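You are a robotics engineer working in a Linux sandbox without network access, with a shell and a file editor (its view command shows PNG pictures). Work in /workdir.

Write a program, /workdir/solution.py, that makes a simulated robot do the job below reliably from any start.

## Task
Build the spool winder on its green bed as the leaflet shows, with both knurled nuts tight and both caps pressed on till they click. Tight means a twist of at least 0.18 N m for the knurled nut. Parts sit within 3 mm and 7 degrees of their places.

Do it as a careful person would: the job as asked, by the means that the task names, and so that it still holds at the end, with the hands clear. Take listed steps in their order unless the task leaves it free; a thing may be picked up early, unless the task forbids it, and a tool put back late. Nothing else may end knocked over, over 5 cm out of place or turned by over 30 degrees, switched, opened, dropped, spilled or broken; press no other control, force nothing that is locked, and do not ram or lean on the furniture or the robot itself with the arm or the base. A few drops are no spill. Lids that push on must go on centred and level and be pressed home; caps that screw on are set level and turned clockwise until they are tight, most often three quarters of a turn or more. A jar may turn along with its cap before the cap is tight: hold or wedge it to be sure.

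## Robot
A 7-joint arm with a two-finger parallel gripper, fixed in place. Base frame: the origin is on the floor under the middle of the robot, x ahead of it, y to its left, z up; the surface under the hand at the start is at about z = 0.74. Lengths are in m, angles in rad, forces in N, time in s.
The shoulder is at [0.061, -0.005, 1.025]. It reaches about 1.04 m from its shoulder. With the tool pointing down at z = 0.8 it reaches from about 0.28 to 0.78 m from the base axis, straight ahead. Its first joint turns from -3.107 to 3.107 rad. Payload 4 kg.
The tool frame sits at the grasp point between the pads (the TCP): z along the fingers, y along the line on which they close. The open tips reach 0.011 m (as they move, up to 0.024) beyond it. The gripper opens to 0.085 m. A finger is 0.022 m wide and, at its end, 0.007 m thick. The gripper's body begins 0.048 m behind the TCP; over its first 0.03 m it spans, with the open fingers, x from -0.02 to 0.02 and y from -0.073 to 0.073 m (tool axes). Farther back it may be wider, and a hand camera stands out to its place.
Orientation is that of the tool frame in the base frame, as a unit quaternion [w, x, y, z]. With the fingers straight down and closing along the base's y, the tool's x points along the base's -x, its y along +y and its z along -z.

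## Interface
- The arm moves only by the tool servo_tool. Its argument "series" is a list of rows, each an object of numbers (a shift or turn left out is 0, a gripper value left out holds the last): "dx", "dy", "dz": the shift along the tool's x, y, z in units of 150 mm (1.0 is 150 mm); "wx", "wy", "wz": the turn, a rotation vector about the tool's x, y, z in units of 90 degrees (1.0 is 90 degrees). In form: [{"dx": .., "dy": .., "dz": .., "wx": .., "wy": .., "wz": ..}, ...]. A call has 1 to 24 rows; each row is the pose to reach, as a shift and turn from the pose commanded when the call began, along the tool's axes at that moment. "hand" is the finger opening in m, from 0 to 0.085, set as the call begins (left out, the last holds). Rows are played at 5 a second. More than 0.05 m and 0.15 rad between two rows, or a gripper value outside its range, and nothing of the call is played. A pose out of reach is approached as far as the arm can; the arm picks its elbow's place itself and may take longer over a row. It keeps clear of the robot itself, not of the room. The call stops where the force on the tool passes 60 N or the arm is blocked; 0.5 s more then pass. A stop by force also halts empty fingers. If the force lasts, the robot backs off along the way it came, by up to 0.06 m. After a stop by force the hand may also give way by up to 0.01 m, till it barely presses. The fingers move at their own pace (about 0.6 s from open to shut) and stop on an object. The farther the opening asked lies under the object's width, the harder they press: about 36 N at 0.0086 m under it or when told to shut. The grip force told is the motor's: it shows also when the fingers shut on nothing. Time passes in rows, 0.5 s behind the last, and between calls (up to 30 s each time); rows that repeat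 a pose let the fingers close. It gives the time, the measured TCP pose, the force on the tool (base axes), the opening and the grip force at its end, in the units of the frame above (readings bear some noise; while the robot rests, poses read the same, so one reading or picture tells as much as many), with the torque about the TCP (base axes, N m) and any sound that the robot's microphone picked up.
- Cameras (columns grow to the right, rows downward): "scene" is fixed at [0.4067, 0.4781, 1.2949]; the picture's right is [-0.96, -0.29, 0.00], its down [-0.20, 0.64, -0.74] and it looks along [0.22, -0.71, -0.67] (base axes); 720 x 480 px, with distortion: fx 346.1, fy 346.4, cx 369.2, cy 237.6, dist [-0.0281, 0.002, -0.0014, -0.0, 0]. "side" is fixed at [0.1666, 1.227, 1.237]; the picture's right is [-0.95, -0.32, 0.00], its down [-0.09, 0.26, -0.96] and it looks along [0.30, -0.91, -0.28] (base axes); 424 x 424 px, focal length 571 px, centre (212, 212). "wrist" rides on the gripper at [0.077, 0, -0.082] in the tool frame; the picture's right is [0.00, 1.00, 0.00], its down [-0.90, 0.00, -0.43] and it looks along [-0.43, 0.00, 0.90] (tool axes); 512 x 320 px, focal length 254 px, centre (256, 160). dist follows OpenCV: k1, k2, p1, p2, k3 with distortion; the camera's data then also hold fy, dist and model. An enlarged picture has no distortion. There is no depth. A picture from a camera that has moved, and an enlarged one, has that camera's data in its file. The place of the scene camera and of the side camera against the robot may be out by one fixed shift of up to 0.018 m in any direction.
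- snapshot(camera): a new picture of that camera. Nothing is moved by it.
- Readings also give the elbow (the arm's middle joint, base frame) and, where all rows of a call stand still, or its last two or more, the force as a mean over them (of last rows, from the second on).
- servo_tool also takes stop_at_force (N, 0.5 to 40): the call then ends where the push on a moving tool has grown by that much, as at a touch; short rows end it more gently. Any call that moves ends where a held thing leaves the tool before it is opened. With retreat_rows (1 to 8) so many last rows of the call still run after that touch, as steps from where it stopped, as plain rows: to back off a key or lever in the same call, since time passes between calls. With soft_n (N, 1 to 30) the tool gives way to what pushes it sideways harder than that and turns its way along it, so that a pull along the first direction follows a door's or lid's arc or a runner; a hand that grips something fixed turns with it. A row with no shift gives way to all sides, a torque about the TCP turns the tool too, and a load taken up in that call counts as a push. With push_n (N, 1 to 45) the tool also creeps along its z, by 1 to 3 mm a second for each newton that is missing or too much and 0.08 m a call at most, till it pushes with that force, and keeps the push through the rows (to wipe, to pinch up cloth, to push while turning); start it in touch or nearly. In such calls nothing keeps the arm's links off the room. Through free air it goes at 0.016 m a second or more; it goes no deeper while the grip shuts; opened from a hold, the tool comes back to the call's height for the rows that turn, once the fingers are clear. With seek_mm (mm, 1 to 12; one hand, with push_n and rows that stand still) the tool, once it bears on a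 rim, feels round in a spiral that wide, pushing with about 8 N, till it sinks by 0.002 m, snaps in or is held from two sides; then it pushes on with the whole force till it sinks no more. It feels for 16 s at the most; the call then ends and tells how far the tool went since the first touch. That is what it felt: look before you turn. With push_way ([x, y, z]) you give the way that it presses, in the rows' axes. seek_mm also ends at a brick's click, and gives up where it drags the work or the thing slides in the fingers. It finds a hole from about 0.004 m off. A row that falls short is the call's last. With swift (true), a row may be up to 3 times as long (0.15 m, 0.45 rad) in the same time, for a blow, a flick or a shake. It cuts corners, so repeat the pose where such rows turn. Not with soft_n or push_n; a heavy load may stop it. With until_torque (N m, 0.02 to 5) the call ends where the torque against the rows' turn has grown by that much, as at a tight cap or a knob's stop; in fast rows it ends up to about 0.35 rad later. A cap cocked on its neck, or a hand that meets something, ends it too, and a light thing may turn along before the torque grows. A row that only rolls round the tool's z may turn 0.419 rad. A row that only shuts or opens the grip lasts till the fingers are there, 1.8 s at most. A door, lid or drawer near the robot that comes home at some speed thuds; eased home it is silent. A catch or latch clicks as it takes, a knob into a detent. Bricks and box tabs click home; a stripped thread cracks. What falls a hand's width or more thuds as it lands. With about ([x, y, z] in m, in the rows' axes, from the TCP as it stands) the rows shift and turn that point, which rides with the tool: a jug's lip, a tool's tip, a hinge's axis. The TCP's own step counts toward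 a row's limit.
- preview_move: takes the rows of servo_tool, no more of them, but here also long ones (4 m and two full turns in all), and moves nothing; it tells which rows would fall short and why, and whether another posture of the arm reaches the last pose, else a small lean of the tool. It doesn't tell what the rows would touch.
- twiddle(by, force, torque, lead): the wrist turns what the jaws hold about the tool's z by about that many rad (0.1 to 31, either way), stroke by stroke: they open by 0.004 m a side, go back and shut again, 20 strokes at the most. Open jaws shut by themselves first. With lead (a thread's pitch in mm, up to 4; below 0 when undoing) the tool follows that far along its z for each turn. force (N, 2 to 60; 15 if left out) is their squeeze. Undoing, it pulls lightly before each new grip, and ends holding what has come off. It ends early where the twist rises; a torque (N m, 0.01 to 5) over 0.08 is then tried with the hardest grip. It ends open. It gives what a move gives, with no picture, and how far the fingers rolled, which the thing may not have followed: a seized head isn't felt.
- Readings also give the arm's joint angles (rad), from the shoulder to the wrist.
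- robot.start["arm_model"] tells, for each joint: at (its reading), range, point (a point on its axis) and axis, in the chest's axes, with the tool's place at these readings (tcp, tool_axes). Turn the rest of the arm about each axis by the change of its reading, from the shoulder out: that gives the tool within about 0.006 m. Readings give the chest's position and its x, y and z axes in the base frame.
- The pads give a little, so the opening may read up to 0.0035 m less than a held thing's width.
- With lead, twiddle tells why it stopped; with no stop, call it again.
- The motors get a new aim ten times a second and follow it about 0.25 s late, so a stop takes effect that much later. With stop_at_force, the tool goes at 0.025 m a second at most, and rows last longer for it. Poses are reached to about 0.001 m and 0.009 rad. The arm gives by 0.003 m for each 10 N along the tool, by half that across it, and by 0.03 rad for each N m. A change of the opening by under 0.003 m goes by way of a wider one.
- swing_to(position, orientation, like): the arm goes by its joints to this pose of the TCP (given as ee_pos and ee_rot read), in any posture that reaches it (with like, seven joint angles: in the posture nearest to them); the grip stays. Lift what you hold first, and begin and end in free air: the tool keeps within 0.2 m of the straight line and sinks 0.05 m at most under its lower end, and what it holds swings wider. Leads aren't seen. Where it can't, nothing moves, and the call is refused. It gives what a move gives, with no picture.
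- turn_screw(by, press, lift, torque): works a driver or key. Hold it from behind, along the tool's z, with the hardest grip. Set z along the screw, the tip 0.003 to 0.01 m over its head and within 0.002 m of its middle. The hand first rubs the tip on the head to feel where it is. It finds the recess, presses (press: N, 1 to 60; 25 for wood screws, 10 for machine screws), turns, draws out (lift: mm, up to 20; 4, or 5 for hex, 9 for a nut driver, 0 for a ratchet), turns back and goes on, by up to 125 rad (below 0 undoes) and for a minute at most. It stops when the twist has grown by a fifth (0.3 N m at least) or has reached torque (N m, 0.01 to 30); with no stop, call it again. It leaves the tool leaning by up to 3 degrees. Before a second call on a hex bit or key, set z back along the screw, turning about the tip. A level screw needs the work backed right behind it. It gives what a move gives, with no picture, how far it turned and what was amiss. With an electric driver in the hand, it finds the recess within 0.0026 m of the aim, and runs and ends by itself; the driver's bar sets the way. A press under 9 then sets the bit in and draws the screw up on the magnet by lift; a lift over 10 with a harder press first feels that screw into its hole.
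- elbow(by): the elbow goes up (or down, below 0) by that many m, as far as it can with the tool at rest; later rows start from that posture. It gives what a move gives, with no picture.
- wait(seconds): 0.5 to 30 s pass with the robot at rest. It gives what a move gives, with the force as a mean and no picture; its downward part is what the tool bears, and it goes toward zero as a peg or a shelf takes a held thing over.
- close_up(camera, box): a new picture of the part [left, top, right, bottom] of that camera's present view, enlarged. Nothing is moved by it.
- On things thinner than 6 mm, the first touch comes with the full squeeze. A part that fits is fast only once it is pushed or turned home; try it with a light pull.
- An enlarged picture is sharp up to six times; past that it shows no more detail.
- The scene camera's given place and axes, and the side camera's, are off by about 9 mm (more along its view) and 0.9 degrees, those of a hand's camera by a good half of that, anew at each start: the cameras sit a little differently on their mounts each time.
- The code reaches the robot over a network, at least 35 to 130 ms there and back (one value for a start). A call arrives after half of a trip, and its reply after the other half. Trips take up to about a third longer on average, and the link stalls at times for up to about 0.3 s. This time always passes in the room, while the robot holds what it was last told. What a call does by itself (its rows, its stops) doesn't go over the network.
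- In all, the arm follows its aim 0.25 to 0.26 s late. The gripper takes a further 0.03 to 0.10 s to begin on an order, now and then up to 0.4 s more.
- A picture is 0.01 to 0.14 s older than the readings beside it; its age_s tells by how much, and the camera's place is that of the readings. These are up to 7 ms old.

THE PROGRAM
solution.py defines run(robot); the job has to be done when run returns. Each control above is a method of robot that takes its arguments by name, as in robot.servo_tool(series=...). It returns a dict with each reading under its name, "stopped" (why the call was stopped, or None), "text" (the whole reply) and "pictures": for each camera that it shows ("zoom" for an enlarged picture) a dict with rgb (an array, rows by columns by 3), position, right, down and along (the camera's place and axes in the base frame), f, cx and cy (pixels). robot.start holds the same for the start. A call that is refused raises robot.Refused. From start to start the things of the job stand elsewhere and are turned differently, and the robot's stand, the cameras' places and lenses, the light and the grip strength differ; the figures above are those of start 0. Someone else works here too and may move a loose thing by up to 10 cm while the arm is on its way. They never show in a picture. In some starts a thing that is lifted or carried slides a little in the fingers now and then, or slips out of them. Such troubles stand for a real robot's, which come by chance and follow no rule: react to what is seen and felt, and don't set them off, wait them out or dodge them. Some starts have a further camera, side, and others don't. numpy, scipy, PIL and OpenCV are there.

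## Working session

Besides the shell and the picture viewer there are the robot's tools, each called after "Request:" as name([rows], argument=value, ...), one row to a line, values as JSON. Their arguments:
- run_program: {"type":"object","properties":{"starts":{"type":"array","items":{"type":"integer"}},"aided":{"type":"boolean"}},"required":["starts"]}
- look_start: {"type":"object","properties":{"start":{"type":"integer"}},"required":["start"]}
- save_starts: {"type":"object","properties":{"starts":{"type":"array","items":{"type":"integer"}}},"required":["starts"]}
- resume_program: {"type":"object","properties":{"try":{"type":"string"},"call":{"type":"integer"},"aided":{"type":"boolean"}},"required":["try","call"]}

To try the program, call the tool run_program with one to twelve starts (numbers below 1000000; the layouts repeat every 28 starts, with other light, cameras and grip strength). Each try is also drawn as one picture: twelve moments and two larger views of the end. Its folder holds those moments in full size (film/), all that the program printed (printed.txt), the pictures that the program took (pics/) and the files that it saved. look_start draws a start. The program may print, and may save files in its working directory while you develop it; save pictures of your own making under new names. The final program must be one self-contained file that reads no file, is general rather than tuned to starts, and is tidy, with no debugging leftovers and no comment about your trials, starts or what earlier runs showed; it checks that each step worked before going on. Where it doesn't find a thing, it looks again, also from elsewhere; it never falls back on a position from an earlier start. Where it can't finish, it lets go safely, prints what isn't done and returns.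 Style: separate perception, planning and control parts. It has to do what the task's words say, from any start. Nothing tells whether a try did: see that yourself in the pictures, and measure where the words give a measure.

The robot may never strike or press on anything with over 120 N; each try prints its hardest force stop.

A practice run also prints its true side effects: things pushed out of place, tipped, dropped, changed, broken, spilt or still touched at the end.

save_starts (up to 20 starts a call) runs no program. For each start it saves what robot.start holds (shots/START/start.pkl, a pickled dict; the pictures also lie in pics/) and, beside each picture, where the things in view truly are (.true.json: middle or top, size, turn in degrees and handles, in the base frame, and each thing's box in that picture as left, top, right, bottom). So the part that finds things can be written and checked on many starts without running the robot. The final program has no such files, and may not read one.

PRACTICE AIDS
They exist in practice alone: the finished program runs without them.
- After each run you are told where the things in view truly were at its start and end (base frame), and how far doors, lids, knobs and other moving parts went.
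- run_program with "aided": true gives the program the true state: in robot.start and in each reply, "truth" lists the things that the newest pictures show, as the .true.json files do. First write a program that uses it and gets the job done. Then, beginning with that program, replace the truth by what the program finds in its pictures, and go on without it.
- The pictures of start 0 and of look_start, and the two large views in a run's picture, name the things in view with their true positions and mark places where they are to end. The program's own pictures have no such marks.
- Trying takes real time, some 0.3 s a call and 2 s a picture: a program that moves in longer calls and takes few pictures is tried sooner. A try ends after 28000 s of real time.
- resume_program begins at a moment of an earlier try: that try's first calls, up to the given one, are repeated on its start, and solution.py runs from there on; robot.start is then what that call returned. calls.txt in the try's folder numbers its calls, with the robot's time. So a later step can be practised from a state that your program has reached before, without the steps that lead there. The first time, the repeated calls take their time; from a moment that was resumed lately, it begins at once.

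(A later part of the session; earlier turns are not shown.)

```bash
cd /workdir; cat src/30_view.py src/32_fitting.py
```

```text
# ---------------------------------------------------------------------------
# Perception: pictures and fitting shapes to their edges
# ---------------------------------------------------------------------------

class View:
    """One picture of the hand camera.

    `mount` corrects the camera's given place and `tint` is the table's colour in this light.
    """

    EDGE_FLOOR = 4.0

    def __init__(self, picture, mount, tool=None, opening=None, tint=None):
        axes = np.stack([picture["right"], picture["down"], picture["along"]], 1)
        self.given = Pose(picture["position"], Rotation.from_matrix(axes).as_matrix())
        self.camera = self.given @ mount
        self.tool, self.opening, self.tint = tool, opening, tint
        self.f = picture["f"]
        self.centre = np.array([picture["cx"], picture["cy"]]) - 0.5
        self.rgb = np.asarray(picture["rgb"])
        self.size = np.array(self.rgb.shape[1::-1])
        self.smooth = cv2.GaussianBlur(self.rgb.astype(np.float32), (0, 0), 0.9)

    def pixels(self, local):
        return local[..., :2] / np.maximum(local[..., 2:], 1e-3) * self.f + self.centre

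    def project(self, points):
        return self.pixels(self.camera.inverse()(points))

    def on_plane(self, pixels, z):
        flat = (np.asarray(pixels, float) - self.centre) / self.f
        rays = np.concatenate([flat, np.ones_like(flat[..., :1])], -1) @ self.camera.R.T
        return self.camera.p + rays * (z - self.camera.p[2]) / np.minimum(rays[..., 2:], -1e-3)

    def inside(self, pixels, border=2):
        return ((pixels > border) & (pixels < self.size - 1 - border)).all(-1)

    def sample(self, pixels, image=None):
        pixels = pixels.astype(np.float32)
        return cv2.remap(self.smooth if image is None else image, pixels[..., 0], pixels[..., 1],
                         cv2.INTER_LINEAR, borderMode=cv2.BORDER_REPLICATE)

    def pixel_size(self, point):
        return self.camera.inverse()(point)[2] / self.f

    @cached_property
    def colour(self):
        logs = np.log(self.smooth + 10)
        return np.stack([logs[..., 0] - logs[..., 1], logs[..., 2] - logs[..., 1], logs.mean(2)], 2)

    @cached_property
    def paint(self):
        """The likeliest paint of each pixel; glare counts as white."""
        paint = np.argmin([np.log1p((((self.colour - self.tint - mean) / spread) ** 2).sum(2) / 8) * 5.5
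                           + np.log(spread).sum() for mean, spread in np.float32(list(PAINTS.values()))], 0)
        return np.where(self.smooth.min(2) > 235, list(PAINTS).index("white"), paint)

    def shows(self, paints):
        return np.isin(self.paint, [list(PAINTS).index(name) for name in paints]) & self.clear

    def cover(self, bodies, grow=0):
        """The pixels behind those convex bodies, each given by its corners, and within `grow` of them."""
        mask = np.zeros(self.size[::-1], np.uint8)
        for corners in bodies:
            pixels = np.clip(self.project(corners), -1e4, 1e4).astype(np.float32)
            cv2.fillConvexPoly(mask, np.round(cv2.convexHull(pixels) * 16).astype(np.int32), 1, cv2.LINE_8, 4)
        return widened(mask, grow)

    @cached_property
    def clear(self):
        """The pixels that the fingers leave free."""
        return ~self.cover([self.tool(box_surface(*box, 1.0)) for box in finger_boxes(self.opening)], self.f / 50)

    def behind_fingers(self, points):
        """Which points the pads or the fingers' links hide."""
        if self.tool is None:
            return np.zeros(len(points), bool)
        to_tool = self.tool.inverse()
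        start, eye = to_tool(points), to_tool(self.camera.p)
        hidden = np.zeros(len(points), bool)
        for low, high in finger_boxes(self.opening):
            with np.errstate(divide="ignore", invalid="ignore"):
                a, b = (low - 0.6 * MM - start) / (eye - start), (high + 0.6 * MM - start) / (eye - start)
            hidden |= np.maximum(np.minimum(a, b).max(1), 0) < np.minimum(np.maximum(a, b).min(1), 1)
        return hidden

    def outline(self, shape, placed, hide=None):
        """The visible edge points of a shape placed in the camera's frame, their pixels and normals."""
        points, tangents = shape.contour(placed.inverse().p)
        pixels = self.pixels(placed(points))
        run = self.pixels(placed(points + 0.1 * MM * tangents)) - pixels
        world = (self.camera @ placed)(points)
        keep = self.inside(pixels) & ~self.behind_fingers(world)
        if hide is not None:
            keep &= ~hide(world, self.camera.p)
        return points[keep], pixels[keep], unit(run[keep])[:, ::-1] * [1, -1]

    def edges(self, pixels, normals, reach):
        """Offset along each normal of the best edge within `reach` pixels, and its strength."""
        steps = np.arange(-np.ceil(reach) - 1.5, np.ceil(reach) + 1.6, 0.5)
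        profile = self.sample(pixels[:, None] + steps[None, :, None] * normals[:, None])
        slope = np.linalg.norm(profile[:, 3:] - profile[:, :-3], axis=2) / 1.5
        places = (steps[3:] + steps[:-3]) / 2
        before, here, after = slope[:, :-2], slope[:, 1:-1], slope[:, 2:]
        peak = (here >= before) & (here > after)
        merit = np.where(peak, np.sqrt(here) * np.exp(-0.5 * (places[1:-1] / reach) ** 2), 0)
        best, rows = merit.argmax(1), np.arange(len(pixels))
        a, b, c = before[rows, best], here[rows, best], after[rows, best]
        offset = places[1:-1][best] + 0.25 * (a - c) / np.minimum(a - 2 * b + c, -1e-6)
        found = peak[rows, best]
        return np.where(found, offset, 0), np.where(found, b, 0)

    def best_shift(self, pixels, normals, reach):
        """The shift of an outline, up to `reach` pixels, that lies best on edges, and its merit."""
        stride = max(1.0, reach / 16)
        if getattr(self, "_stride", None) != stride:
            soft = cv2.GaussianBlur(self.smooth, (0, 0), 0.6 * stride)
            gx, gy = (cv2.Sobel(soft, cv2.CV_32F, *order) * (stride / 8) for order in ((1, 0), (0, 1)))
            self._stride = stride
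            self._tensor = np.stack([(gx * gx).sum(2), (gx * gy).sum(2), (gy * gy).sum(2)], 2)
        skip = max(1, len(pixels) // 160)
        pixels, normals = pixels[::skip], normals[::skip]
        steps = np.arange(-reach, reach + 0.1, stride)
        shifts = np.stack(np.meshgrid(steps, steps), -1).reshape(-1, 2)
        spots = pixels[:, None] + shifts[None]
        tensor = self.sample(spots, self._tensor)
        mix = np.stack([normals[:, 0] ** 2, 2 * normals[:, 0] * normals[:, 1], normals[:, 1] ** 2], 1)
        across = np.maximum(np.einsum("nsk,nk->ns", tensor, mix), 0)
        aligned = across / (tensor[..., 0] + tensor[..., 2] + 1e-3)
        merit = (np.sqrt(across) / (np.sqrt(across) + 12) * aligned * self.inside(spots)).mean(0)
        return shifts[merit.argmax()], float(merit.max())


def widened(mask, pixels):
    return cv2.distanceTransform((mask == 0).astype(np.uint8), cv2.DIST_L2, 3) <= pixels


def fit_edges(shape, views, place, start, spread, reaches, hide=None):
    """Refine the parameters of place(x, view), the shape's pose in a view's camera frame.

    `spread` is how far each parameter may be off. Returns the parameters and the share
    of the outline that lies on an edge.
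    """
    x, spread, share = np.array(start, float), np.array(spread, float), 0.0
    for reach in reaches:
        rows, gaps, strengths = [], [], []
        for view in views:
            points, pixels, normals = view.outline(shape, place(x, view), hide)
            if len(points) < 8:
                continue
            offset, strength = view.edges(pixels, normals, reach)
            moved = [view.pixels(place(x + step, view)(points)) - pixels for step in np.diag(spread) * 1e-3]
            rows.append(np.stack([(m * normals).sum(1) * 1e3 for m in moved], 1))
            gaps.append(offset)
            strengths.append(strength)
        if not rows:
            return x, 0.0
        jacobian, gap, strength = np.concatenate(rows), np.concatenate(gaps), np.concatenate(strengths)
        trust = np.clip(strength / (3 * View.EDGE_FLOOR), 0, 1) ** 2
        step, weight = np.zeros(len(x)), trust
        for scale in (reach, reach / 2, max(0.8, reach / 4)):
            weight = trust / (1 + ((gap - jacobian @ step) / scale) ** 2) ** 2 / 4
            step = np.linalg.solve((jacobian.T * weight) @ jacobian + np.eye(len(x)),
                                   (jacobian.T * weight) @ gap - (x - start) / spread)
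        x = x + step * spread
        share = float(np.mean((np.abs(gap - jacobian @ step) < 2.0) & (strength > View.EDGE_FLOOR)))
    return x, share


def standing(height):
    """A placement for fit_edges: x, y and yaw of a shape whose foot is at that height."""
    return lambda x, view: view.camera.inverse() @ Pose([x[0], x[1], height], about_z(x[2]))


def slide_to_edges(shape, view, pose, reach, hide=None):
    """Shift a shape sideways, by up to `reach`, to where its outline best lies on edges."""
    placed = view.camera.inverse() @ pose
    points, pixels, normals = view.outline(shape, placed, hide)
    if len(points) < 12:
        return pose, 0.0
    middle = pose(points).mean(0)
    shift, merit = view.best_shift(pixels, normals, reach * view.f / np.linalg.norm(middle - view.camera.p))
    return pose.shifted(view.on_plane(view.project(middle) + shift, middle[2]) - middle), merit


def fit_standing(kind, view, guess, reach, yaw_doubt=np.pi, hide=None):
    """The pose of an upright part near `guess`, and the share of its outline that was seen."""
    period = 2 * np.pi / (kind.teeth or kind.symmetry or 1)
    stride = min(period / 6, 0.003 / kind.shape.radius)
    span = min(yaw_doubt, period / 2) if kind.symmetry else 0
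    turns = np.arange(-np.floor(span / stride), np.floor(span / stride) + 0.5) * stride
    tries = [slide_to_edges(kind.shape, view, guess.turned(angle), reach, hide) for angle in turns]
    fits = [fit_edges(kind.shape, [view], standing(guess.p[2]), [*pose.p[:2], pose.yaw], [0.003, 0.003, 0.1],
                      (8, 5, 3, 2.5), hide) for pose, _ in sorted(tries, key=lambda t: -t[1])[:2]]
    x, share = max(fits, key=lambda fit: fit[1])
    pose = Pose([x[0], x[1], guess.p[2]], about_z(x[2]))
    if kind.detail and yaw_doubt > period / 4:
        pose = yaw_by_detail(kind, view, pose)
    return pose, share


def yaw_by_detail(kind, view, pose):
    """Turn a part to where its telling detail best lies on edges; a gear turns by whole teeth."""
    turns = np.arange(0, 2 * np.pi / kind.symmetry - 1e-6, 2 * np.pi / (kind.teeth or 72))
    pose = max((pose.turned(angle) for angle in turns),
               key=lambda turned: slide_to_edges(kind.detail, view, turned, 0.6 * MM)[1])
    if kind.teeth:
        return pose
    x, _ = fit_edges(kind.detail, [view], standing(pose.p[2]), [*pose.p[:2], pose.yaw], [0.001, 0.001, 0.1], (4, 3, 2))
    return Pose(pose.p, about_z(x[2]))


def fit_seated(kind, view, seat, hide=None):
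    """The pose of a part that is on its pin but may stand higher than `seat`, and the share that was seen."""
    def pose(x):
        return seat.nudged([*x[:3], 0, 0, x[3]])

    fits = [fit_edges(kind.shape, [view], lambda x, _: view.camera.inverse() @ pose(x), [0, 0, height, 0],
                      [0.0004, 0.0004, 0.003, 0.05], (8, 5, 3, 2.5), hide) for height in (0, 4 * MM, 9 * MM)]
    x, share = max(fits, key=lambda fit: fit[1])
    return pose(x), share


def fit_held(kind, view, held, spread=1.0):
    """The pose of a part in the fingers (tool frame), which may have slid or swung from `held`."""
    pivot = np.array([0, 0, tip_reach(view.opening) - 0.006])
    to_camera = view.camera.inverse() @ view.tool

    def pose(x):
        swing = Pose(pivot + x[:3], turn([x[3], x[4], 0])) @ Pose(-pivot)
        return swing @ held @ Pose(R=about_z(x[5]))

    spreads = np.array([0.003, 0.0005, 0.003, 0.01, 0.1, 0.05]) * spread
    x, share = fit_edges(kind.shape, [view], lambda x, _: to_camera @ pose(x), np.zeros(6), spreads,
                         (12, 8, 5, 3, 2.5))
    return pose(x), share


def calibrate(views, bed):
    """The camera's true seat on the hand, and the bed's pose, from pictures of the bed."""
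    def mount(x):
        return Pose(x[:3], turn(x[3:6]))

    def bed_pose(x):
        return bed.nudged(np.r_[x[6:9], 0, 0, x[9]])

    def place(x, view):
        return (view.given @ mount(x)).inverse() @ bed_pose(x)

    spread = np.array([0.004] * 3 + [0.008] * 3 + [0.01, 0.01, 0.0005, 0.03])
    sightings = []
    for view in views:
        points, pixels, normals = view.outline(BED, place(np.zeros(10), view))
        shift, _ = view.best_shift(pixels, normals, 0.06 * view.f)
        sightings.append((view, points.mean(0), view.pixels(place(np.zeros(10), view)(points.mean(0))) + shift))

    def misses(scaled):
        x = scaled * spread
        return np.r_[np.concatenate([(v.pixels(place(x, v)(point)) - seen) / 3 for v, point, seen in sightings]), scaled]

    x = least_squares(misses, np.zeros(10), loss="soft_l1").x * spread
    x, _ = fit_edges(BED, views, place, x, spread, (12, 8, 5))
    x[8] = 0.0
    x, share = fit_edges(BED_MARKS, views, place, x, spread, (5, 4, 3, 2, 2))
    return mount(x), bed_pose(x), share
```

```bash
cd /workdir; cat src/34_finding.py src/55_scout.py; cat dev/devtools.py dev/ed.py dev/exp.sh
```

```text
# ---------------------------------------------------------------------------
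# Perception: finding things by their paint
# ---------------------------------------------------------------------------

@dataclass(eq=False)
class Part:
    kind: Kind
    pose: Pose
    score: float = 0.0

    @property
    def hull(self):
        return self.pose(self.kind.shape.hull)

    @property
    def middle(self):
        hull = self.kind.shape.hull
        return self.pose((hull.min(0) + hull.max(0)) / 2)


def commonest_colour(view):
    colours = view.colour[view.clear]
    counts, *edges = np.histogram2d(colours[:, 0], colours[:, 1], 60, [(-0.3, 0.3)] * 2)
    peak = np.unravel_index(ndimage.gaussian_filter(counts, 1).argmax(), counts.shape)
    hue = [edge[k] + 0.005 for edge, k in zip(edges, peak)]
    return np.median(colours[np.linalg.norm(colours[:, :2] - hue, axis=1) < 0.025], 0)


def blobs(mask, least):
    """The pixels (column, row) of each connected patch that has at least so many."""
    count, labels, stats, _ = cv2.connectedComponentsWithStats(mask.astype(np.uint8))
    return [np.argwhere(labels == k)[:, ::-1] for k in range(1, count) if stats[k, cv2.CC_STAT_AREA] >= least]


def find_green(view):
    """The middle of the largest green patch, and the bed's pose if that patch is all of it."""
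    patches = blobs(ndimage.binary_opening(view.shows(["green"]), iterations=2), 1000)
    if not patches:
        return None, None
    points = view.on_plane(max(patches, key=len), TABLE + BED_TOP * MM)[:, :2]
    (x, y), sides, degrees = cv2.minAreaRect(points.astype(np.float32))
    middle, yaw = np.array([x, y, TABLE]), np.radians(degrees + 90 * (sides[1] > sides[0]))
    if np.abs(np.sort(sides)[::-1] - np.ptp(PLATE.outline, axis=0)).max() > 0.015:
        return middle, None
    poses = [Pose(middle, about_z(angle)) @ Pose(-BED_MIDDLE) for angle in (yaw, yaw + np.pi)]
    return middle, max(poses, key=lambda pose: slide_to_edges(BED_PINS, view, pose, 0.008)[1])


def match_paint(view, kind, pose, reach, visible):
    """Shift a part by up to `reach` to where it best covers its paint; the score is their overlap."""
    middle = Part(kind, pose).middle
    scale = view.pixel_size(middle)
    bodies = [pose(solid.corners) for solid in kind.painted]
    body = view.cover(bodies)
    if not view.inside(view.project(np.concatenate(bodies)), -0.004 / scale).all() or body.sum() < 20:
        return Part(kind, pose)
    band, span = int(0.005 / scale) + 1, int(reach / scale) + 1
    left, top, width, height = cv2.boundingRect(body.astype(np.uint8))

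    def window(mask, border):
        padded = np.pad(mask, border)
        return padded[top:top + height + 2 * border, left:left + width + 2 * border].astype(np.float32)

    def overlap(mask, stencil):
        return cv2.matchTemplate(window(mask, band + span), stencil, cv2.TM_CCORR)

    body = window(body, band)
    rim = (widened(body, band) & ~widened(body, 1)).astype(np.float32)
    painted = view.shows(kind.paints) & visible
    score = overlap(painted, body) / (np.maximum(overlap(visible, body), 0.85 * body.sum()) + overlap(painted, rim))
    ground = overlap(view.shows(["table"]) & visible, rim) / (overlap(visible, rim) + 1)
    score *= np.clip(ground / 0.4, 0, 1)
    row, column = np.unravel_index(score.argmax(), score.shape)
    seen = view.on_plane(view.project(middle) + [column - span, row - span], middle[2])
    return Part(kind, pose.shifted(seen - middle), float(score.max()))


def sight_parts(view, kinds, visible):
    """Where the visible pixels suggest upright parts of those kinds, the likeliest first."""
    sightings = []
    for kind in kinds:
        foot, shape = TABLE + kind.rest * MM, kind.shape
        height = foot + kind.painted[0 if kind.symmetry == 1 else -1].top / 2
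        for patch in blobs(view.shows(kind.paints[:1]) & visible, 20):
            points = view.on_plane(patch, height)
            centre, spread = points.mean(0), np.ptp(points[:, :2], axis=0).max()
            if not 0.7 * shape.radius < spread < 2.5 * shape.radius + shape.height:
                continue
            yaws = [0.0]
            if kind.symmetry == 1:
                axis = np.linalg.eigh(np.cov(points[:, :2].T))[1][:, 1]
                yaws = np.arctan2(axis[1], axis[0]) + np.add.outer([0, np.pi], [-0.1, 0, 0.1]).ravel()
            guesses = [Pose([*centre[:2], foot], about_z(yaw)) @ Pose([*-kind.painted[0].at, 0]) for yaw in yaws]
            sightings.append(max((match_paint(view, kind, guess, spread / 3, visible) for guess in guesses),
                                 key=lambda part: part.score))
    return sorted(sightings, key=lambda part: -part.score)


def identify(view, spot, visible):
    """The part that an enlarged picture shows at that spot, judged by paint and edges, or None."""
    parts = []
    for part in sight_parts(view, KINDS, visible):
        if part.score > 0.4 and np.linalg.norm(level(part.middle - spot)) < 0.02:
            kind = part.kind
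            ends = (0, np.pi) if kind.symmetry == 1 else (0,)
            pose, share = max((fit_standing(kind, view, part.pose.turned(end, part.middle), 0.004,
                                            0.15 if kind.symmetry == 1 else np.pi) for end in ends),
                              key=lambda fit: fit[1])
            parts.append(Part(kind, pose, part.score * share))
            dev_note(kind.name, '%.2f %.2f' % (part.score, share))  # DEV
    return max((part for part in parts if part.score > 0.35), key=lambda part: part.score, default=None)


# ---------------------------------------------------------------------------
# Perception: the scene
# ---------------------------------------------------------------------------

class Surroundings:
    """How high all that is no part of the kit stands. What no picture has shown to be free counts as solid."""

    CELL = np.array([0.005, 0.005, 0.01])
    LEVELS = 50
    LEAFLET_SLOPE, LEAFLET_HALF_WIDTH = 1.38, 0.28

    def __init__(self, middle):
        self.corner = middle - [0.3, 0.6, 0]
        self.height = np.full((150, 240), self.LEVELS)
        self.spots = self.corner + np.stack([*np.indices(self.height.shape), 0 * self.height], 2) * self.CELL
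        self.behind_bed = np.abs(self.spots[0, :, 1] - middle[1]) < self.LEAFLET_HALF_WIDTH
        self.field = None

    def carve(self, view):
        """Free the space along every ray that ends on the bare table."""
        bare = np.zeros(view.size, bool)
        for patch in blobs(ndimage.binary_opening(view.shows(["table"])), 600):
            bare[tuple(patch.T)] = True
        for step in range(self.LEVELS):
            cells = np.argwhere(self.height > step)
            pixels = view.project(self.spots[tuple(cells.T)] + step * self.CELL * UP)
            inside = view.inside(pixels)
            self.height[tuple(cells[inside][bare[tuple(np.round(pixels[inside]).astype(int).T)]].T)] = step
        self.field = None

    def exempt(self, bodies):
        """Free the ground under things whose shapes are known."""
        mask = np.zeros(self.height.shape, np.uint8)
        for corners in bodies:
            cells = np.round((corners - self.corner) / self.CELL)[:, 1::-1].astype(np.int32)
            cv2.fillConvexPoly(mask, cv2.convexHull(cells), 1)
        self.height[widened(mask, 1.5)] = 0
        self.field = None

    def is_bare(self, points):
        return not ndimage.map_coordinates(self.height, ((points - self.corner) / self.CELL).T[:2], order=0,
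                                           cval=self.LEVELS).any()

    def relief(self):
        """The heights without specks. Nothing tall stands between the robot and bare table; the leaflet leans back."""
        height = ndimage.grey_opening(self.height, 2)
        bare, rows = height == 0, np.arange(len(height))[:, None]
        height = np.where(rows < bare.argmax(0), np.minimum(height, self.LEVELS // 3), height)
        run = rows - (rows * bare).max(0)
        ramp = np.ceil(run * self.LEAFLET_SLOPE * self.CELL[0] / self.CELL[2]).astype(int) + 1
        return np.where((run > 0) & self.behind_bed, np.minimum(height, ramp), height)

    def distance(self, points):
        if self.field is None:
            height = self.relief()[..., None]
            free = (np.arange(self.LEVELS) > height) | (height == 0)
            self.field = ndimage.distance_transform_edt(free, self.CELL).astype(np.float32)
        return ndimage.map_coordinates(self.field, ((points - self.corner) / self.CELL).T, order=1, mode="nearest")


class Scene:
    """What is known of the table: the bed, the parts on it and off it, and the surroundings."""

    def __init__(self, bed):
        self.bed, self.middle = bed, bed(BED_MIDDLE)
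        self.loose, self.built, self.stands = [], [], {}
        self.surroundings = Surroundings(self.middle)
        self.surroundings.exempt(BED.bodies(bed))

    def things(self, but=None):
        """The shape and pose of each known thing."""
        parts = [(part.kind.shape, part.pose) for part in self.loose + self.built if part is not but]
        return [(BED, self.bed), *self.stands.items(), *parts]

    def lacks(self, kind):
        return sum(part.kind is kind for part in self.loose + self.built) < sum(seat.kind is kind for seat in LEAFLET)

    def add(self, part):
        self.loose.append(part)
        self.surroundings.exempt(part.kind.shape.bodies(part.pose))
        if part.kind.stand and part.kind.stand not in self.stands:
            self.stands[part.kind.stand] = pose = part.pose.shifted(-part.kind.rest * MM * UP)
            self.surroundings.exempt(part.kind.stand.bodies(pose))

    def unexplained(self, view):
        """The pixels that neither the fingers nor known things take up."""
        bodies = [body for shape, pose in self.things() if shape not in self.stands for body in shape.bodies(pose)]
        return view.clear & ~view.cover(bodies, 2)

    def forget_missing(self, view):
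        """Drop the loose parts in whose place the picture shows bare table."""
        bare = view.shows(["table"])
        for part in list(self.loose):
            body = view.cover([part.pose(solid.corners) for solid in part.kind.painted])
            if view.inside(view.project(part.hull)).all() and bare[body].mean() > 0.75:
                self.loose.remove(part)

    def hider(self, but=None):
        """A test for which points the known things hide from an eye."""
        def hide(points, eye):
            rays = points[:, None] + unit(eye - points)[:, None] * np.arange(2, 110, 2.5)[:, None] * MM
            low, high = rays.min((0, 1)), rays.max((0, 1))
            hidden = np.zeros(len(points), bool)
            for shape, pose in self.things(but):
                if np.linalg.norm(level(np.clip(pose.p, low, high) - pose.p)) < shape.radius:
                    hidden |= shape.contains(pose.inverse()(rays)).any(1)
            return hidden

        return hide


# ---------------------------------------------------------------------------
# Control: looking about
# ---------------------------------------------------------------------------

class Scout:
    """Carries the camera about to find the bed and the parts, and keeps the scene up to date."""

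    LOOKOUTS = [np.array([x, y, 0.36]) for y in (0, -0.15, 0.15, -0.29, 0.29) for x in (0.02, 0.19, -0.15)]

    def __init__(self, arm):
        self.arm, self.scene = arm, None

    @property
    def space(self):
        return Space(self.arm.reach, self.scene)

    def find_bed(self):
        """Find the bed, and by its pins the camera's true seat on the hand."""
        arm = self.arm
        sideways = np.clip(arm.tool.p[1], -0.12, 0.12) - arm.tool.p[1]
        arm.feel(np.array([0, np.clip(sideways, -0.06, 0.06), 0]), 15, 0.005)
        eyes = [np.array([x, y, TABLE + 0.42]) for y in (0, 0.15, -0.12) for x in (0.53, 0.43)]
        arm.swing(arm.peering_pose(eyes[0]))
        arm.grip(0.085)
        for eye in eyes:
            for _ in range(3):
                arm.move(arm.peering_pose(eye))
                view = arm.look()
                arm.tint = view.tint = commonest_colour(view)
                middle, bed = find_green(view)
                dev_view('bed', view, BED if bed else None, bed)  # DEV
                if bed is not None and self.study_bed(bed):
                    return
                if middle is None:
                    break
                eye = middle + [-0.07, 0, 0.36]
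        raise Trouble("the bed was not found")

    def study_bed(self, bed):
        arm, views = self.arm, []
        middle = bed(BED_MIDDLE)
        for heading, tilts in ((90, [0]), (180, [20]), (270, [0]), (180, [-10, 0, 10])):
            poses = [arm.looking_pose(middle + 0.02 * UP, tool_axes(*np.radians([heading, tilt])), 0.28)
                     for tilt in tilts]
            for pose in list(filter(arm.reach.allows, poses))[:1]:
                arm.move(pose)
                for ends in ((-0.065, 0.06), (0.055, 0.178)):
                    views.append(arm.look(bed([[x, y, 0.014] for x in ends for y in (-0.036, 0.086)]), 0.004))
        for side in (-0.15, 0.15):
            arm.move(arm.peering_pose(middle + [-0.07, side, 0.3]))
            views.append(arm.look(bed(BED.hull)))
        mount, bed, share = max((calibrate(views, bed.turned(end, middle)) for end in (0, np.pi)),
                                key=lambda fit: fit[2])
        dev('mount', dev_pose(mount), 'bed', dev_pose(bed), '%.2f' % share, len(views))  # DEV
        if share > 0.5:
            arm.mount, self.scene = mount, Scene(Pose([*bed.p[:2], TABLE], bed.R))
        return share > 0.5

    def lookout(self, offset, known_free=False):
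        """A pose for looking down from about that offset to the bed's middle, or None if there is no room."""
        arm, space = self.arm, self.space
        poses = (arm.peering_pose(self.scene.middle + offset * [share, 1, 1]) for share in (1, 0.75, 0.5))
        return next((pose for pose in poses if arm.reach.allows(pose)
                     and (known_free or space.clearance(hand_balls(85), pose) > 0.01)), None)

    def survey(self):
        """Look the table over from the bed outward, going only where earlier pictures have shown room."""
        for offset in self.LOOKOUTS:
            pose = self.lookout(offset, known_free=offset[1] == 0)
            if pose is not None:
                self.arm.move(pose)
                self.scan()
            else: dev('skip', offset)  # DEV

    def scan(self):
        """Take a wide picture, and an enlarged one of each thing in it that may be a part still lacking."""
        arm, scene = self.arm, self.scene
        wide, examined = arm.look(), []
        dev_view('scan', wide)  # DEV
        scene.surroundings.carve(wide)
        scene.forget_missing(wide)
        for hint in sight_parts(wide, list(filter(scene.lacks, KINDS)), scene.unexplained(wide)):
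            fresh = all(np.linalg.norm(level(hint.middle - spot)) > 0.015 for spot in examined)
            if hint.score > 0.3 and fresh and scene.lacks(hint.kind):
                examined.append(hint.middle)
                close = arm.look(hint.hull, 0.018)
                part = identify(close, hint.middle, scene.unexplained(close))
                dev_identified(close, hint, part)  # DEV
                if part is not None and scene.lacks(part.kind):
                    scene.add(part)

    def find(self, kind, near):
        """A loose part of that kind; if none is known, it is sought, first round the place `near`."""
        arm, scene = self.arm, self.scene
        offsets = sorted(self.LOOKOUTS, key=lambda offset: np.linalg.norm(scene.middle + offset - near + [0.05, 0, 0]))
        for offset in offsets + [offset - [0.05, 0.04, 0.08] for offset in offsets]:
            if any(part.kind is kind for part in scene.loose):
                break
            pose = self.lookout(offset)
            if pose is not None:
                arm.travel(self.space, pose)
                arm.grip(0.085)
                self.scan()
        return next((part for part in scene.loose if part.kind is kind), None)

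    def measure(self, part, reach, yaw_doubt):
        """Fit a loose part anew in an enlarged picture; False if it is not there."""
        view = self.arm.look(part.hull, reach + 0.003)
        pose, share = fit_standing(part.kind, view, part.pose, reach, yaw_doubt, self.scene.hider(part))
        painted = view.shows(part.kind.paints)[view.cover([pose(s.corners) for s in part.kind.painted]) & view.clear]
        dev_measured('measure', view, part, pose, share, painted.mean() if painted.size else -1)  # DEV
        if share > 0.45:
            part.pose = pose
        return share > 0.45

    def find_seated(self, kind, goal):
        """The part that an enlarged picture shows on a seat, or None."""
        view = self.arm.look(goal(kind.shape.hull), 0.008)
        pose, share = fit_seated(kind, view, goal, self.scene.hider())
        dev_measured('seated', view, Part(kind, goal), pose, share)  # DEV
        return Part(kind, pose) if share > 0.4 else None


import pickle, time
LOG=[]; VERBOSE=[False]; CLOCK=[0.0]; NCALL=[0]; TRUTH={}
np.set_printoptions(precision=2,suppress=True,linewidth=200)
def dev(*a):
    with open('log.txt','a') as f: print('[%d #%d]'%(CLOCK[0],NCALL[0]),*a,file=f)
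def dev_reply(r):
    CLOCK[0]=r['clock']
    known=('clock','ee_pos','ee_rot','ft_force','moment','grip_width','grip_force','joint angles','elbow:','joints allow','chest ','hardest press','stops so far')
    if not VERBOSE[0] and 'went since' not in r['text']: known+=('mean force',)
    extra=[l for l in r['text'].split('\n') if not l.startswith(known)]
    if extra: dev('   >>',' | '.join(extra).replace('the force on the tool changed by as much as was asked; the commanded pose now lies on the row\'s line, as far along as the tool got','touch'),r['ft_force'],r['grip_width'])
def dev_view(tag,view,shape=None,pose=None,**kw):
    im=np.ascontiguousarray(view.rgb[...,::-1]).copy()
    if shape is not None:
        for p in view.outline(shape,view.camera.inverse()@pose)[1]: cv2.circle(im,(int(p[0]*16),int(p[1]*16)),10,(0,255,0),-1,cv2.LINE_AA,4)
    cv2.putText(im,'#%d %s'%(NCALL[0],tag),(4,16),0,0.55,(0,0,255),1,cv2.LINE_AA)
    cv2.imwrite('v%04d.jpg'%NCALL[0],im,[cv2.IMWRITE_JPEG_QUALITY,85])
    pickle.dump(dict(tag=tag,n=NCALL[0],cam=(view.camera.p,view.camera.R),given=(view.given.p,view.given.R),tool=(view.tool.p,view.tool.R),opening=view.opening,pose=None if pose is None else (pose.p,pose.R),**kw),open('v%04d.pkl'%NCALL[0],'wb'))
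def dev_pose(p): return '%s rot %s'%(p.p*1e3,np.degrees(rotvec(p.R)))
class Counting:
    def __init__(s,r): s.r=r; s.start=r.start
    def __getattr__(s,n):
        f=getattr(s.r,n)
        def call(**k):
            out=f(**k); NCALL[0]+=1
            for t in out.get('truth',[]) or []: TRUTH.setdefault(t['name'],[]).append(t)
            return out
        return call
def _names(): 
    g=globals(); out={}
    for k,v in g.items():
        if k[0].isupper() and (isinstance(v,type) and v.__module__==g['__name__'] or isinstance(v,(Kind,Shape))): out[id(v)]=k
    for i,s in enumerate(LEAFLET): out[id(s)]='LEAFLET[%d]'%i
    return out
def dev_save(job):
    names=_names()
    class P(pickle.Pickler):
        def persistent_id(s,o):
            if isinstance(o,Counting): return 'ROBOT'
            if type(o).__name__=='S': return 'None'
            return names.get(id(o))
    with open('ck_%04d.pkl'%NCALL[0],'wb') as f: P(f).dump((job,NCALL[0]))
def dev_unpickle(path,robot=None):
    class U(pickle.Unpickler):
        def persistent_load(s,k): return robot if k=='ROBOT' else eval(k,globals())
    return U(open(path,'rb')).load()
def dev_load(robot):
    if robot.start['clock']<1: return None
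    job,NCALL[0]=dev_unpickle('/workdir/dev/resume.pkl',robot)
    job.arm.note(robot.start)
    return job
NOTES=[]
def dev_note(*a): NOTES.append(' '.join(a))
def dev_true(kind,p):
    ts=[t for t in TRUTH.get(kind.name,[])[-2 if kind in (NUT,SPACER) else -1:]]
    if not ts: return None
    return min(ts,key=lambda t:np.linalg.norm(np.array(t['centre'][:2])-p[:2]))
def dev_err(kind,pose):
    m=Part(kind,pose).middle; t=dev_true(kind,m)
    if t is None: return ''
    per=360/(kind.symmetry or 1)
    return 'err%s y%.0f t%.0f'%(np.round((m-t['centre'])*1e3).astype(int),wrap(np.degrees(pose.yaw)-t['yaw'],per) if kind.symmetry else 0,t['tilt'])
def dev_identified(view,hint,part):
    dev('id',hint.kind.name,'%.2f'%hint.score,hint.middle[:2],NOTES,'->',part and part.kind.name,dev_err(part.kind,part.pose) if part else ''); NOTES.clear()
    dev_view('id '+(part.kind.name if part else 'none'),view,part and part.kind.shape,part and part.pose,f=view.f,tint=view.tint,spot=hint.middle)
def dev_measured(tag,view,part,pose,share,paint=0):
    dev(' ',tag,part.kind.name,'d',(pose.p-part.pose.p)*1e3,'%.1f'%np.degrees(wrap(pose.yaw-part.pose.yaw)),'s%.2f p%.2f'%(share,paint),dev_err(part.kind,pose))
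    dev_view(tag,view,part.kind.shape,pose,f=view.f,tint=view.tint,kind=part.kind.name)
def dev_compare(scene):
    dev('FOUND',len(scene.loose),'lacks',[k.name for k in KINDS if scene.lacks(k)])
    h=scene.surroundings.relief(); im=cv2.applyColorMap((np.sqrt(h/50)*255).astype(np.uint8),cv2.COLORMAP_JET)
    im=cv2.resize(im,None,fx=3,fy=3,interpolation=cv2.INTER_NEAREST)
    for shape,pose in scene.things():
        for b in shape.bodies(pose): cv2.polylines(im,[cv2.convexHull((((b-scene.surroundings.corner)/0.005)[:,1::-1]*3+1).astype(np.int32))],True,(255,255,255))
    cv2.imwrite('map.png',im[::-1,::-1])
REF=[None]
def dev_held(arm,first=False):
    h=arm.hold; view=arm.look(arm.load(h.kind.shape.hull),0.008)
    free,share=fit_held(h.kind,view,h.pose)
    if first: REF[0]=free
    ref=REF[0] or h.pose; w=arm.tool.R
    dev('  held',h.kind.name,'d',(free.p-ref.p)*1e3,np.degrees(rotvec(free.R@ref.R.T)),'s%.2f'%share,dev_err(h.kind,arm.load),arm.opening)
    dev_view('held0' if first else 'held',view,h.kind.shape,arm.load,f=view.f,tint=view.tint,kind=h.kind.name,truth=dev_true(h.kind,arm.load.p))
def dev_truth(arm,kind):
    if 'truth' not in arm.robot.start: return
    r=arm.robot.snapshot(camera='scene'); dev('  truth',[(t['centre'],t['yaw'],t['tilt']) for t in r['truth'] if t['name']==kind.name],'tool',arm.tool.p)
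def sub(f,a,b,n=1):
    f='/workdir/src/'+f if '/' not in f else f
    s=open(f).read(); assert a in s,(f,a); open(f,'w').write(s.replace(a,b,n))
def between(f,a,b,new):
    f='/workdir/src/'+f; s=open(f).read(); i=s.index(a); j=s.index(b,i) if b else len(s); open(f,'w').write(s[:i]+new+s[j:])
#!/bin/bash
# append an experimental run() (stdin) to the built solution
cd /workdir; dev/build.sh; cat >> solution.py
```

```bash
cd /workdir; grep -n -A28 "caught" runs/018_start10/log.txt | cut -c1-330 | head -48; ls runs/018_start10/ck_* | tr '\n' ' '
```

```text
132:[505 #302]  caught True 7.700184085989159 [0.2 0.3 0.5]
133-[564 #304]    >> fingers rolled: 13.963 | strokes: 5 [0.1, 0.4, -0.1] 0.0383
134-[564 #304]  twiddled [-1.07 -1.37  5.2 ]
135-[635 #305]    >> fingers rolled: 15.708 | strokes: 6 [-0.9, 0.1, -0.1] 0.0383
136-[635 #305]  twiddled [-0.51 -1.04  2.69]
137-[683 #306]    >> fingers rolled: 3.962 | strokes: 5 | stopped: the twist at the wrist rose to the torque asked for [0.2, -1.6, -0.2] 0.0383
138-[683 #306]  twiddled [-0.23  0.06  2.11]
139-[689 #308]  tight? -0.2922292207352801 [-0.01, 0.02, 0.05]
140-[748 #309]    >> fingers rolled: 5.48 | strokes: 7 [0.1, -0.1, -0.1] 0.0396
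141-[748 #309]  twiddled [-2.19 -0.37  2.8 ]
142-[809 #310]    >> fingers rolled: 6.912 | strokes: 8 | stopped: the twist at the wrist rose to the torque asked for [0.6, -0.1, -0.3] 0.0385
143-[809 #310]  twiddled [-1.62  0.65  3.82]
144-[815 #312]  tight? -0.29767708892532463 [0.0, -0.01, 0.11]
145-[886 #313]    >> fingers rolled: 10.367 | strokes: 7 [1.2, -0.2, 0.9] 0.0387
146-[886 #313]  twiddled [-0.56  0.93  5.93]
147-[951 #314]    >> fingers rolled: 5.393 | strokes: 6 | stopped: the grip shut on nothing [-0.5, 0.2, 0.8] 0.0
148-[951 #314]  twiddled [0.68 0.43 9.63]
149-[951 #314] TROUBLE it came off its stud
150-[951 #315]   truth [([0.628, -0.243, 0.747], 121.0, 0), ([0.53, 0.136, 0.783], -177.0, 0)] tool [0.53 0.14 0.81]
151-[956 #317] ===== knurled nut
152-[964 #321]   measure knurled nut d [0.   0.49 0.  ] 0.0 s0.82 p0.92 err[1 0 0] y0 t0
153-[965 #322]  grasp heading 165 tilt 0
154-[970 #325]   measure knurled nut d [-0.06 -0.13  0.  ] -0.0 s0.71 p0.96 err[1 0 0] y0 t0
155-[975 #330]   measure knurled nut d [0.05 1.47 0.  ] -0.0 s0.73 p0.98 err[1 1 0] y0 t0
156-[975 #330]  gripped 0.0257 21.1 [-0.2  0.1  0.7]
157-[975 #331]   held knurled nut d [0. 0. 0.] [0. 0. 0.] s0.89 err[1 1 0] y0 t0 0.0257
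158-[986 #335]   held knurled nut d [0.   0.06 0.02] [-0.14 -0.16  0.  ] s0.95 err[ 0 -1  0] y0 t0 0.0257
159-[988 #337]    >> stopped in row 3: touch [-0.5, 0.7, -0.5] 0.0257
160-[988 #337]  lowered [-0.1   0.41 13.37] [-0.5  0.7 -0.5]
161:[998 #341]  caught False 15.86044955910093 [-0.1 -0.5 -0.5]
162-[1012 #345]    >> stopped in row 5: touch [-0.5, 0.7, 0.6] 0.0249
163-[1012 #345]  lowered [ 0.71 -0.42 12.98] [-0.5  0.7  0.6]
164-[1029 #346]    >> mean force: [-0.12, -0.21, 7.52] | the tool went since the first touch: [-0.0003, 0.0, -0.0002] [1.7, -1.5, 6.2] 0.0249
165:[1040 #350]  caught False 15.188498820783991 [-0.8  0.7 -0.7]
166-[1054 #354]    >> stopped in row 5: touch [0.7, 0.5, 0.4] 0.0249
167-[1054 #354]  lowered [ 0.31 -0.11 12.89] [0.7 0.5 0.4]
168-[1071 #355]    >> mean force: [-0.33, -0.16, 7.53] | the tool went since the first touch: [-0.0007, 0.0016, -0.0002] [-2.4, 1.4, 8.4] 0.0249
169:[1081 #359]  caught False 15.187326383416355 [ 0.5  0.2 -0.9]
170-[1094 #362] TROUBLE its thread does not catch
171-[1094 #363]   truth [([0.529, 0.139, 0.803], -71.0, 0), ([0.53, 0.136, 0.783], -177.0, 0)] tool [0.53 0.14 0.82]
172-[1097 #364]  park [0.43 0.03 0.74]
173-[1105 #367]   held knurled nut d [-0.16  0.06 -0.58] [-0.07 -0.15  0.  ] s0.94 err[ 0  1 -1] y0 t1 0.0249
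174-[1108 #368]    >> stopped in row 12: touch [0.5, -0.5, 0.7] 0.0249
175-[1114 #372] ===== knurled nut
176-[1117 #375]   measure knurled nut d [ 2.03 -0.03  0.  ] -0.0 s0.88 p0.90 err[0 0 0] y0 t0
177-[1118 #376]  grasp heading -165 tilt 0
178-[1123 #379]   measure knurled nut d [-0.31  0.09  0.  ] -0.0 s0.88 p0.97 err[0 0 0] y0 t0
179-[1126 #383]   measure knurled nut d [-0.29  0.53  0.  ] 0.0 s0.85 p0.98 err[0 1 0] y0 t0
runs/018_start10/ck_0070.pkl runs/018_start10/ck_0093.pkl runs/018_start10/ck_0111.pkl runs/018_start10/ck_0143.pkl runs/018_start10/ck_0165.pkl runs/018_start10/ck_0186.pkl runs/018_start10/ck_0215.pkl runs/018_start10/ck_0237.pkl runs/018_start10/ck_0254.pkl runs/018_start10/ck_0280.pkl runs/018_start10/ck_0317.pkl runs/018_start10/ck_0372.pkl runs/018_start10/ck_0428.pkl runs/018_start10/ck_0484.pkl runs/018_start10/ck_0540.pkl # notes (dev)
```

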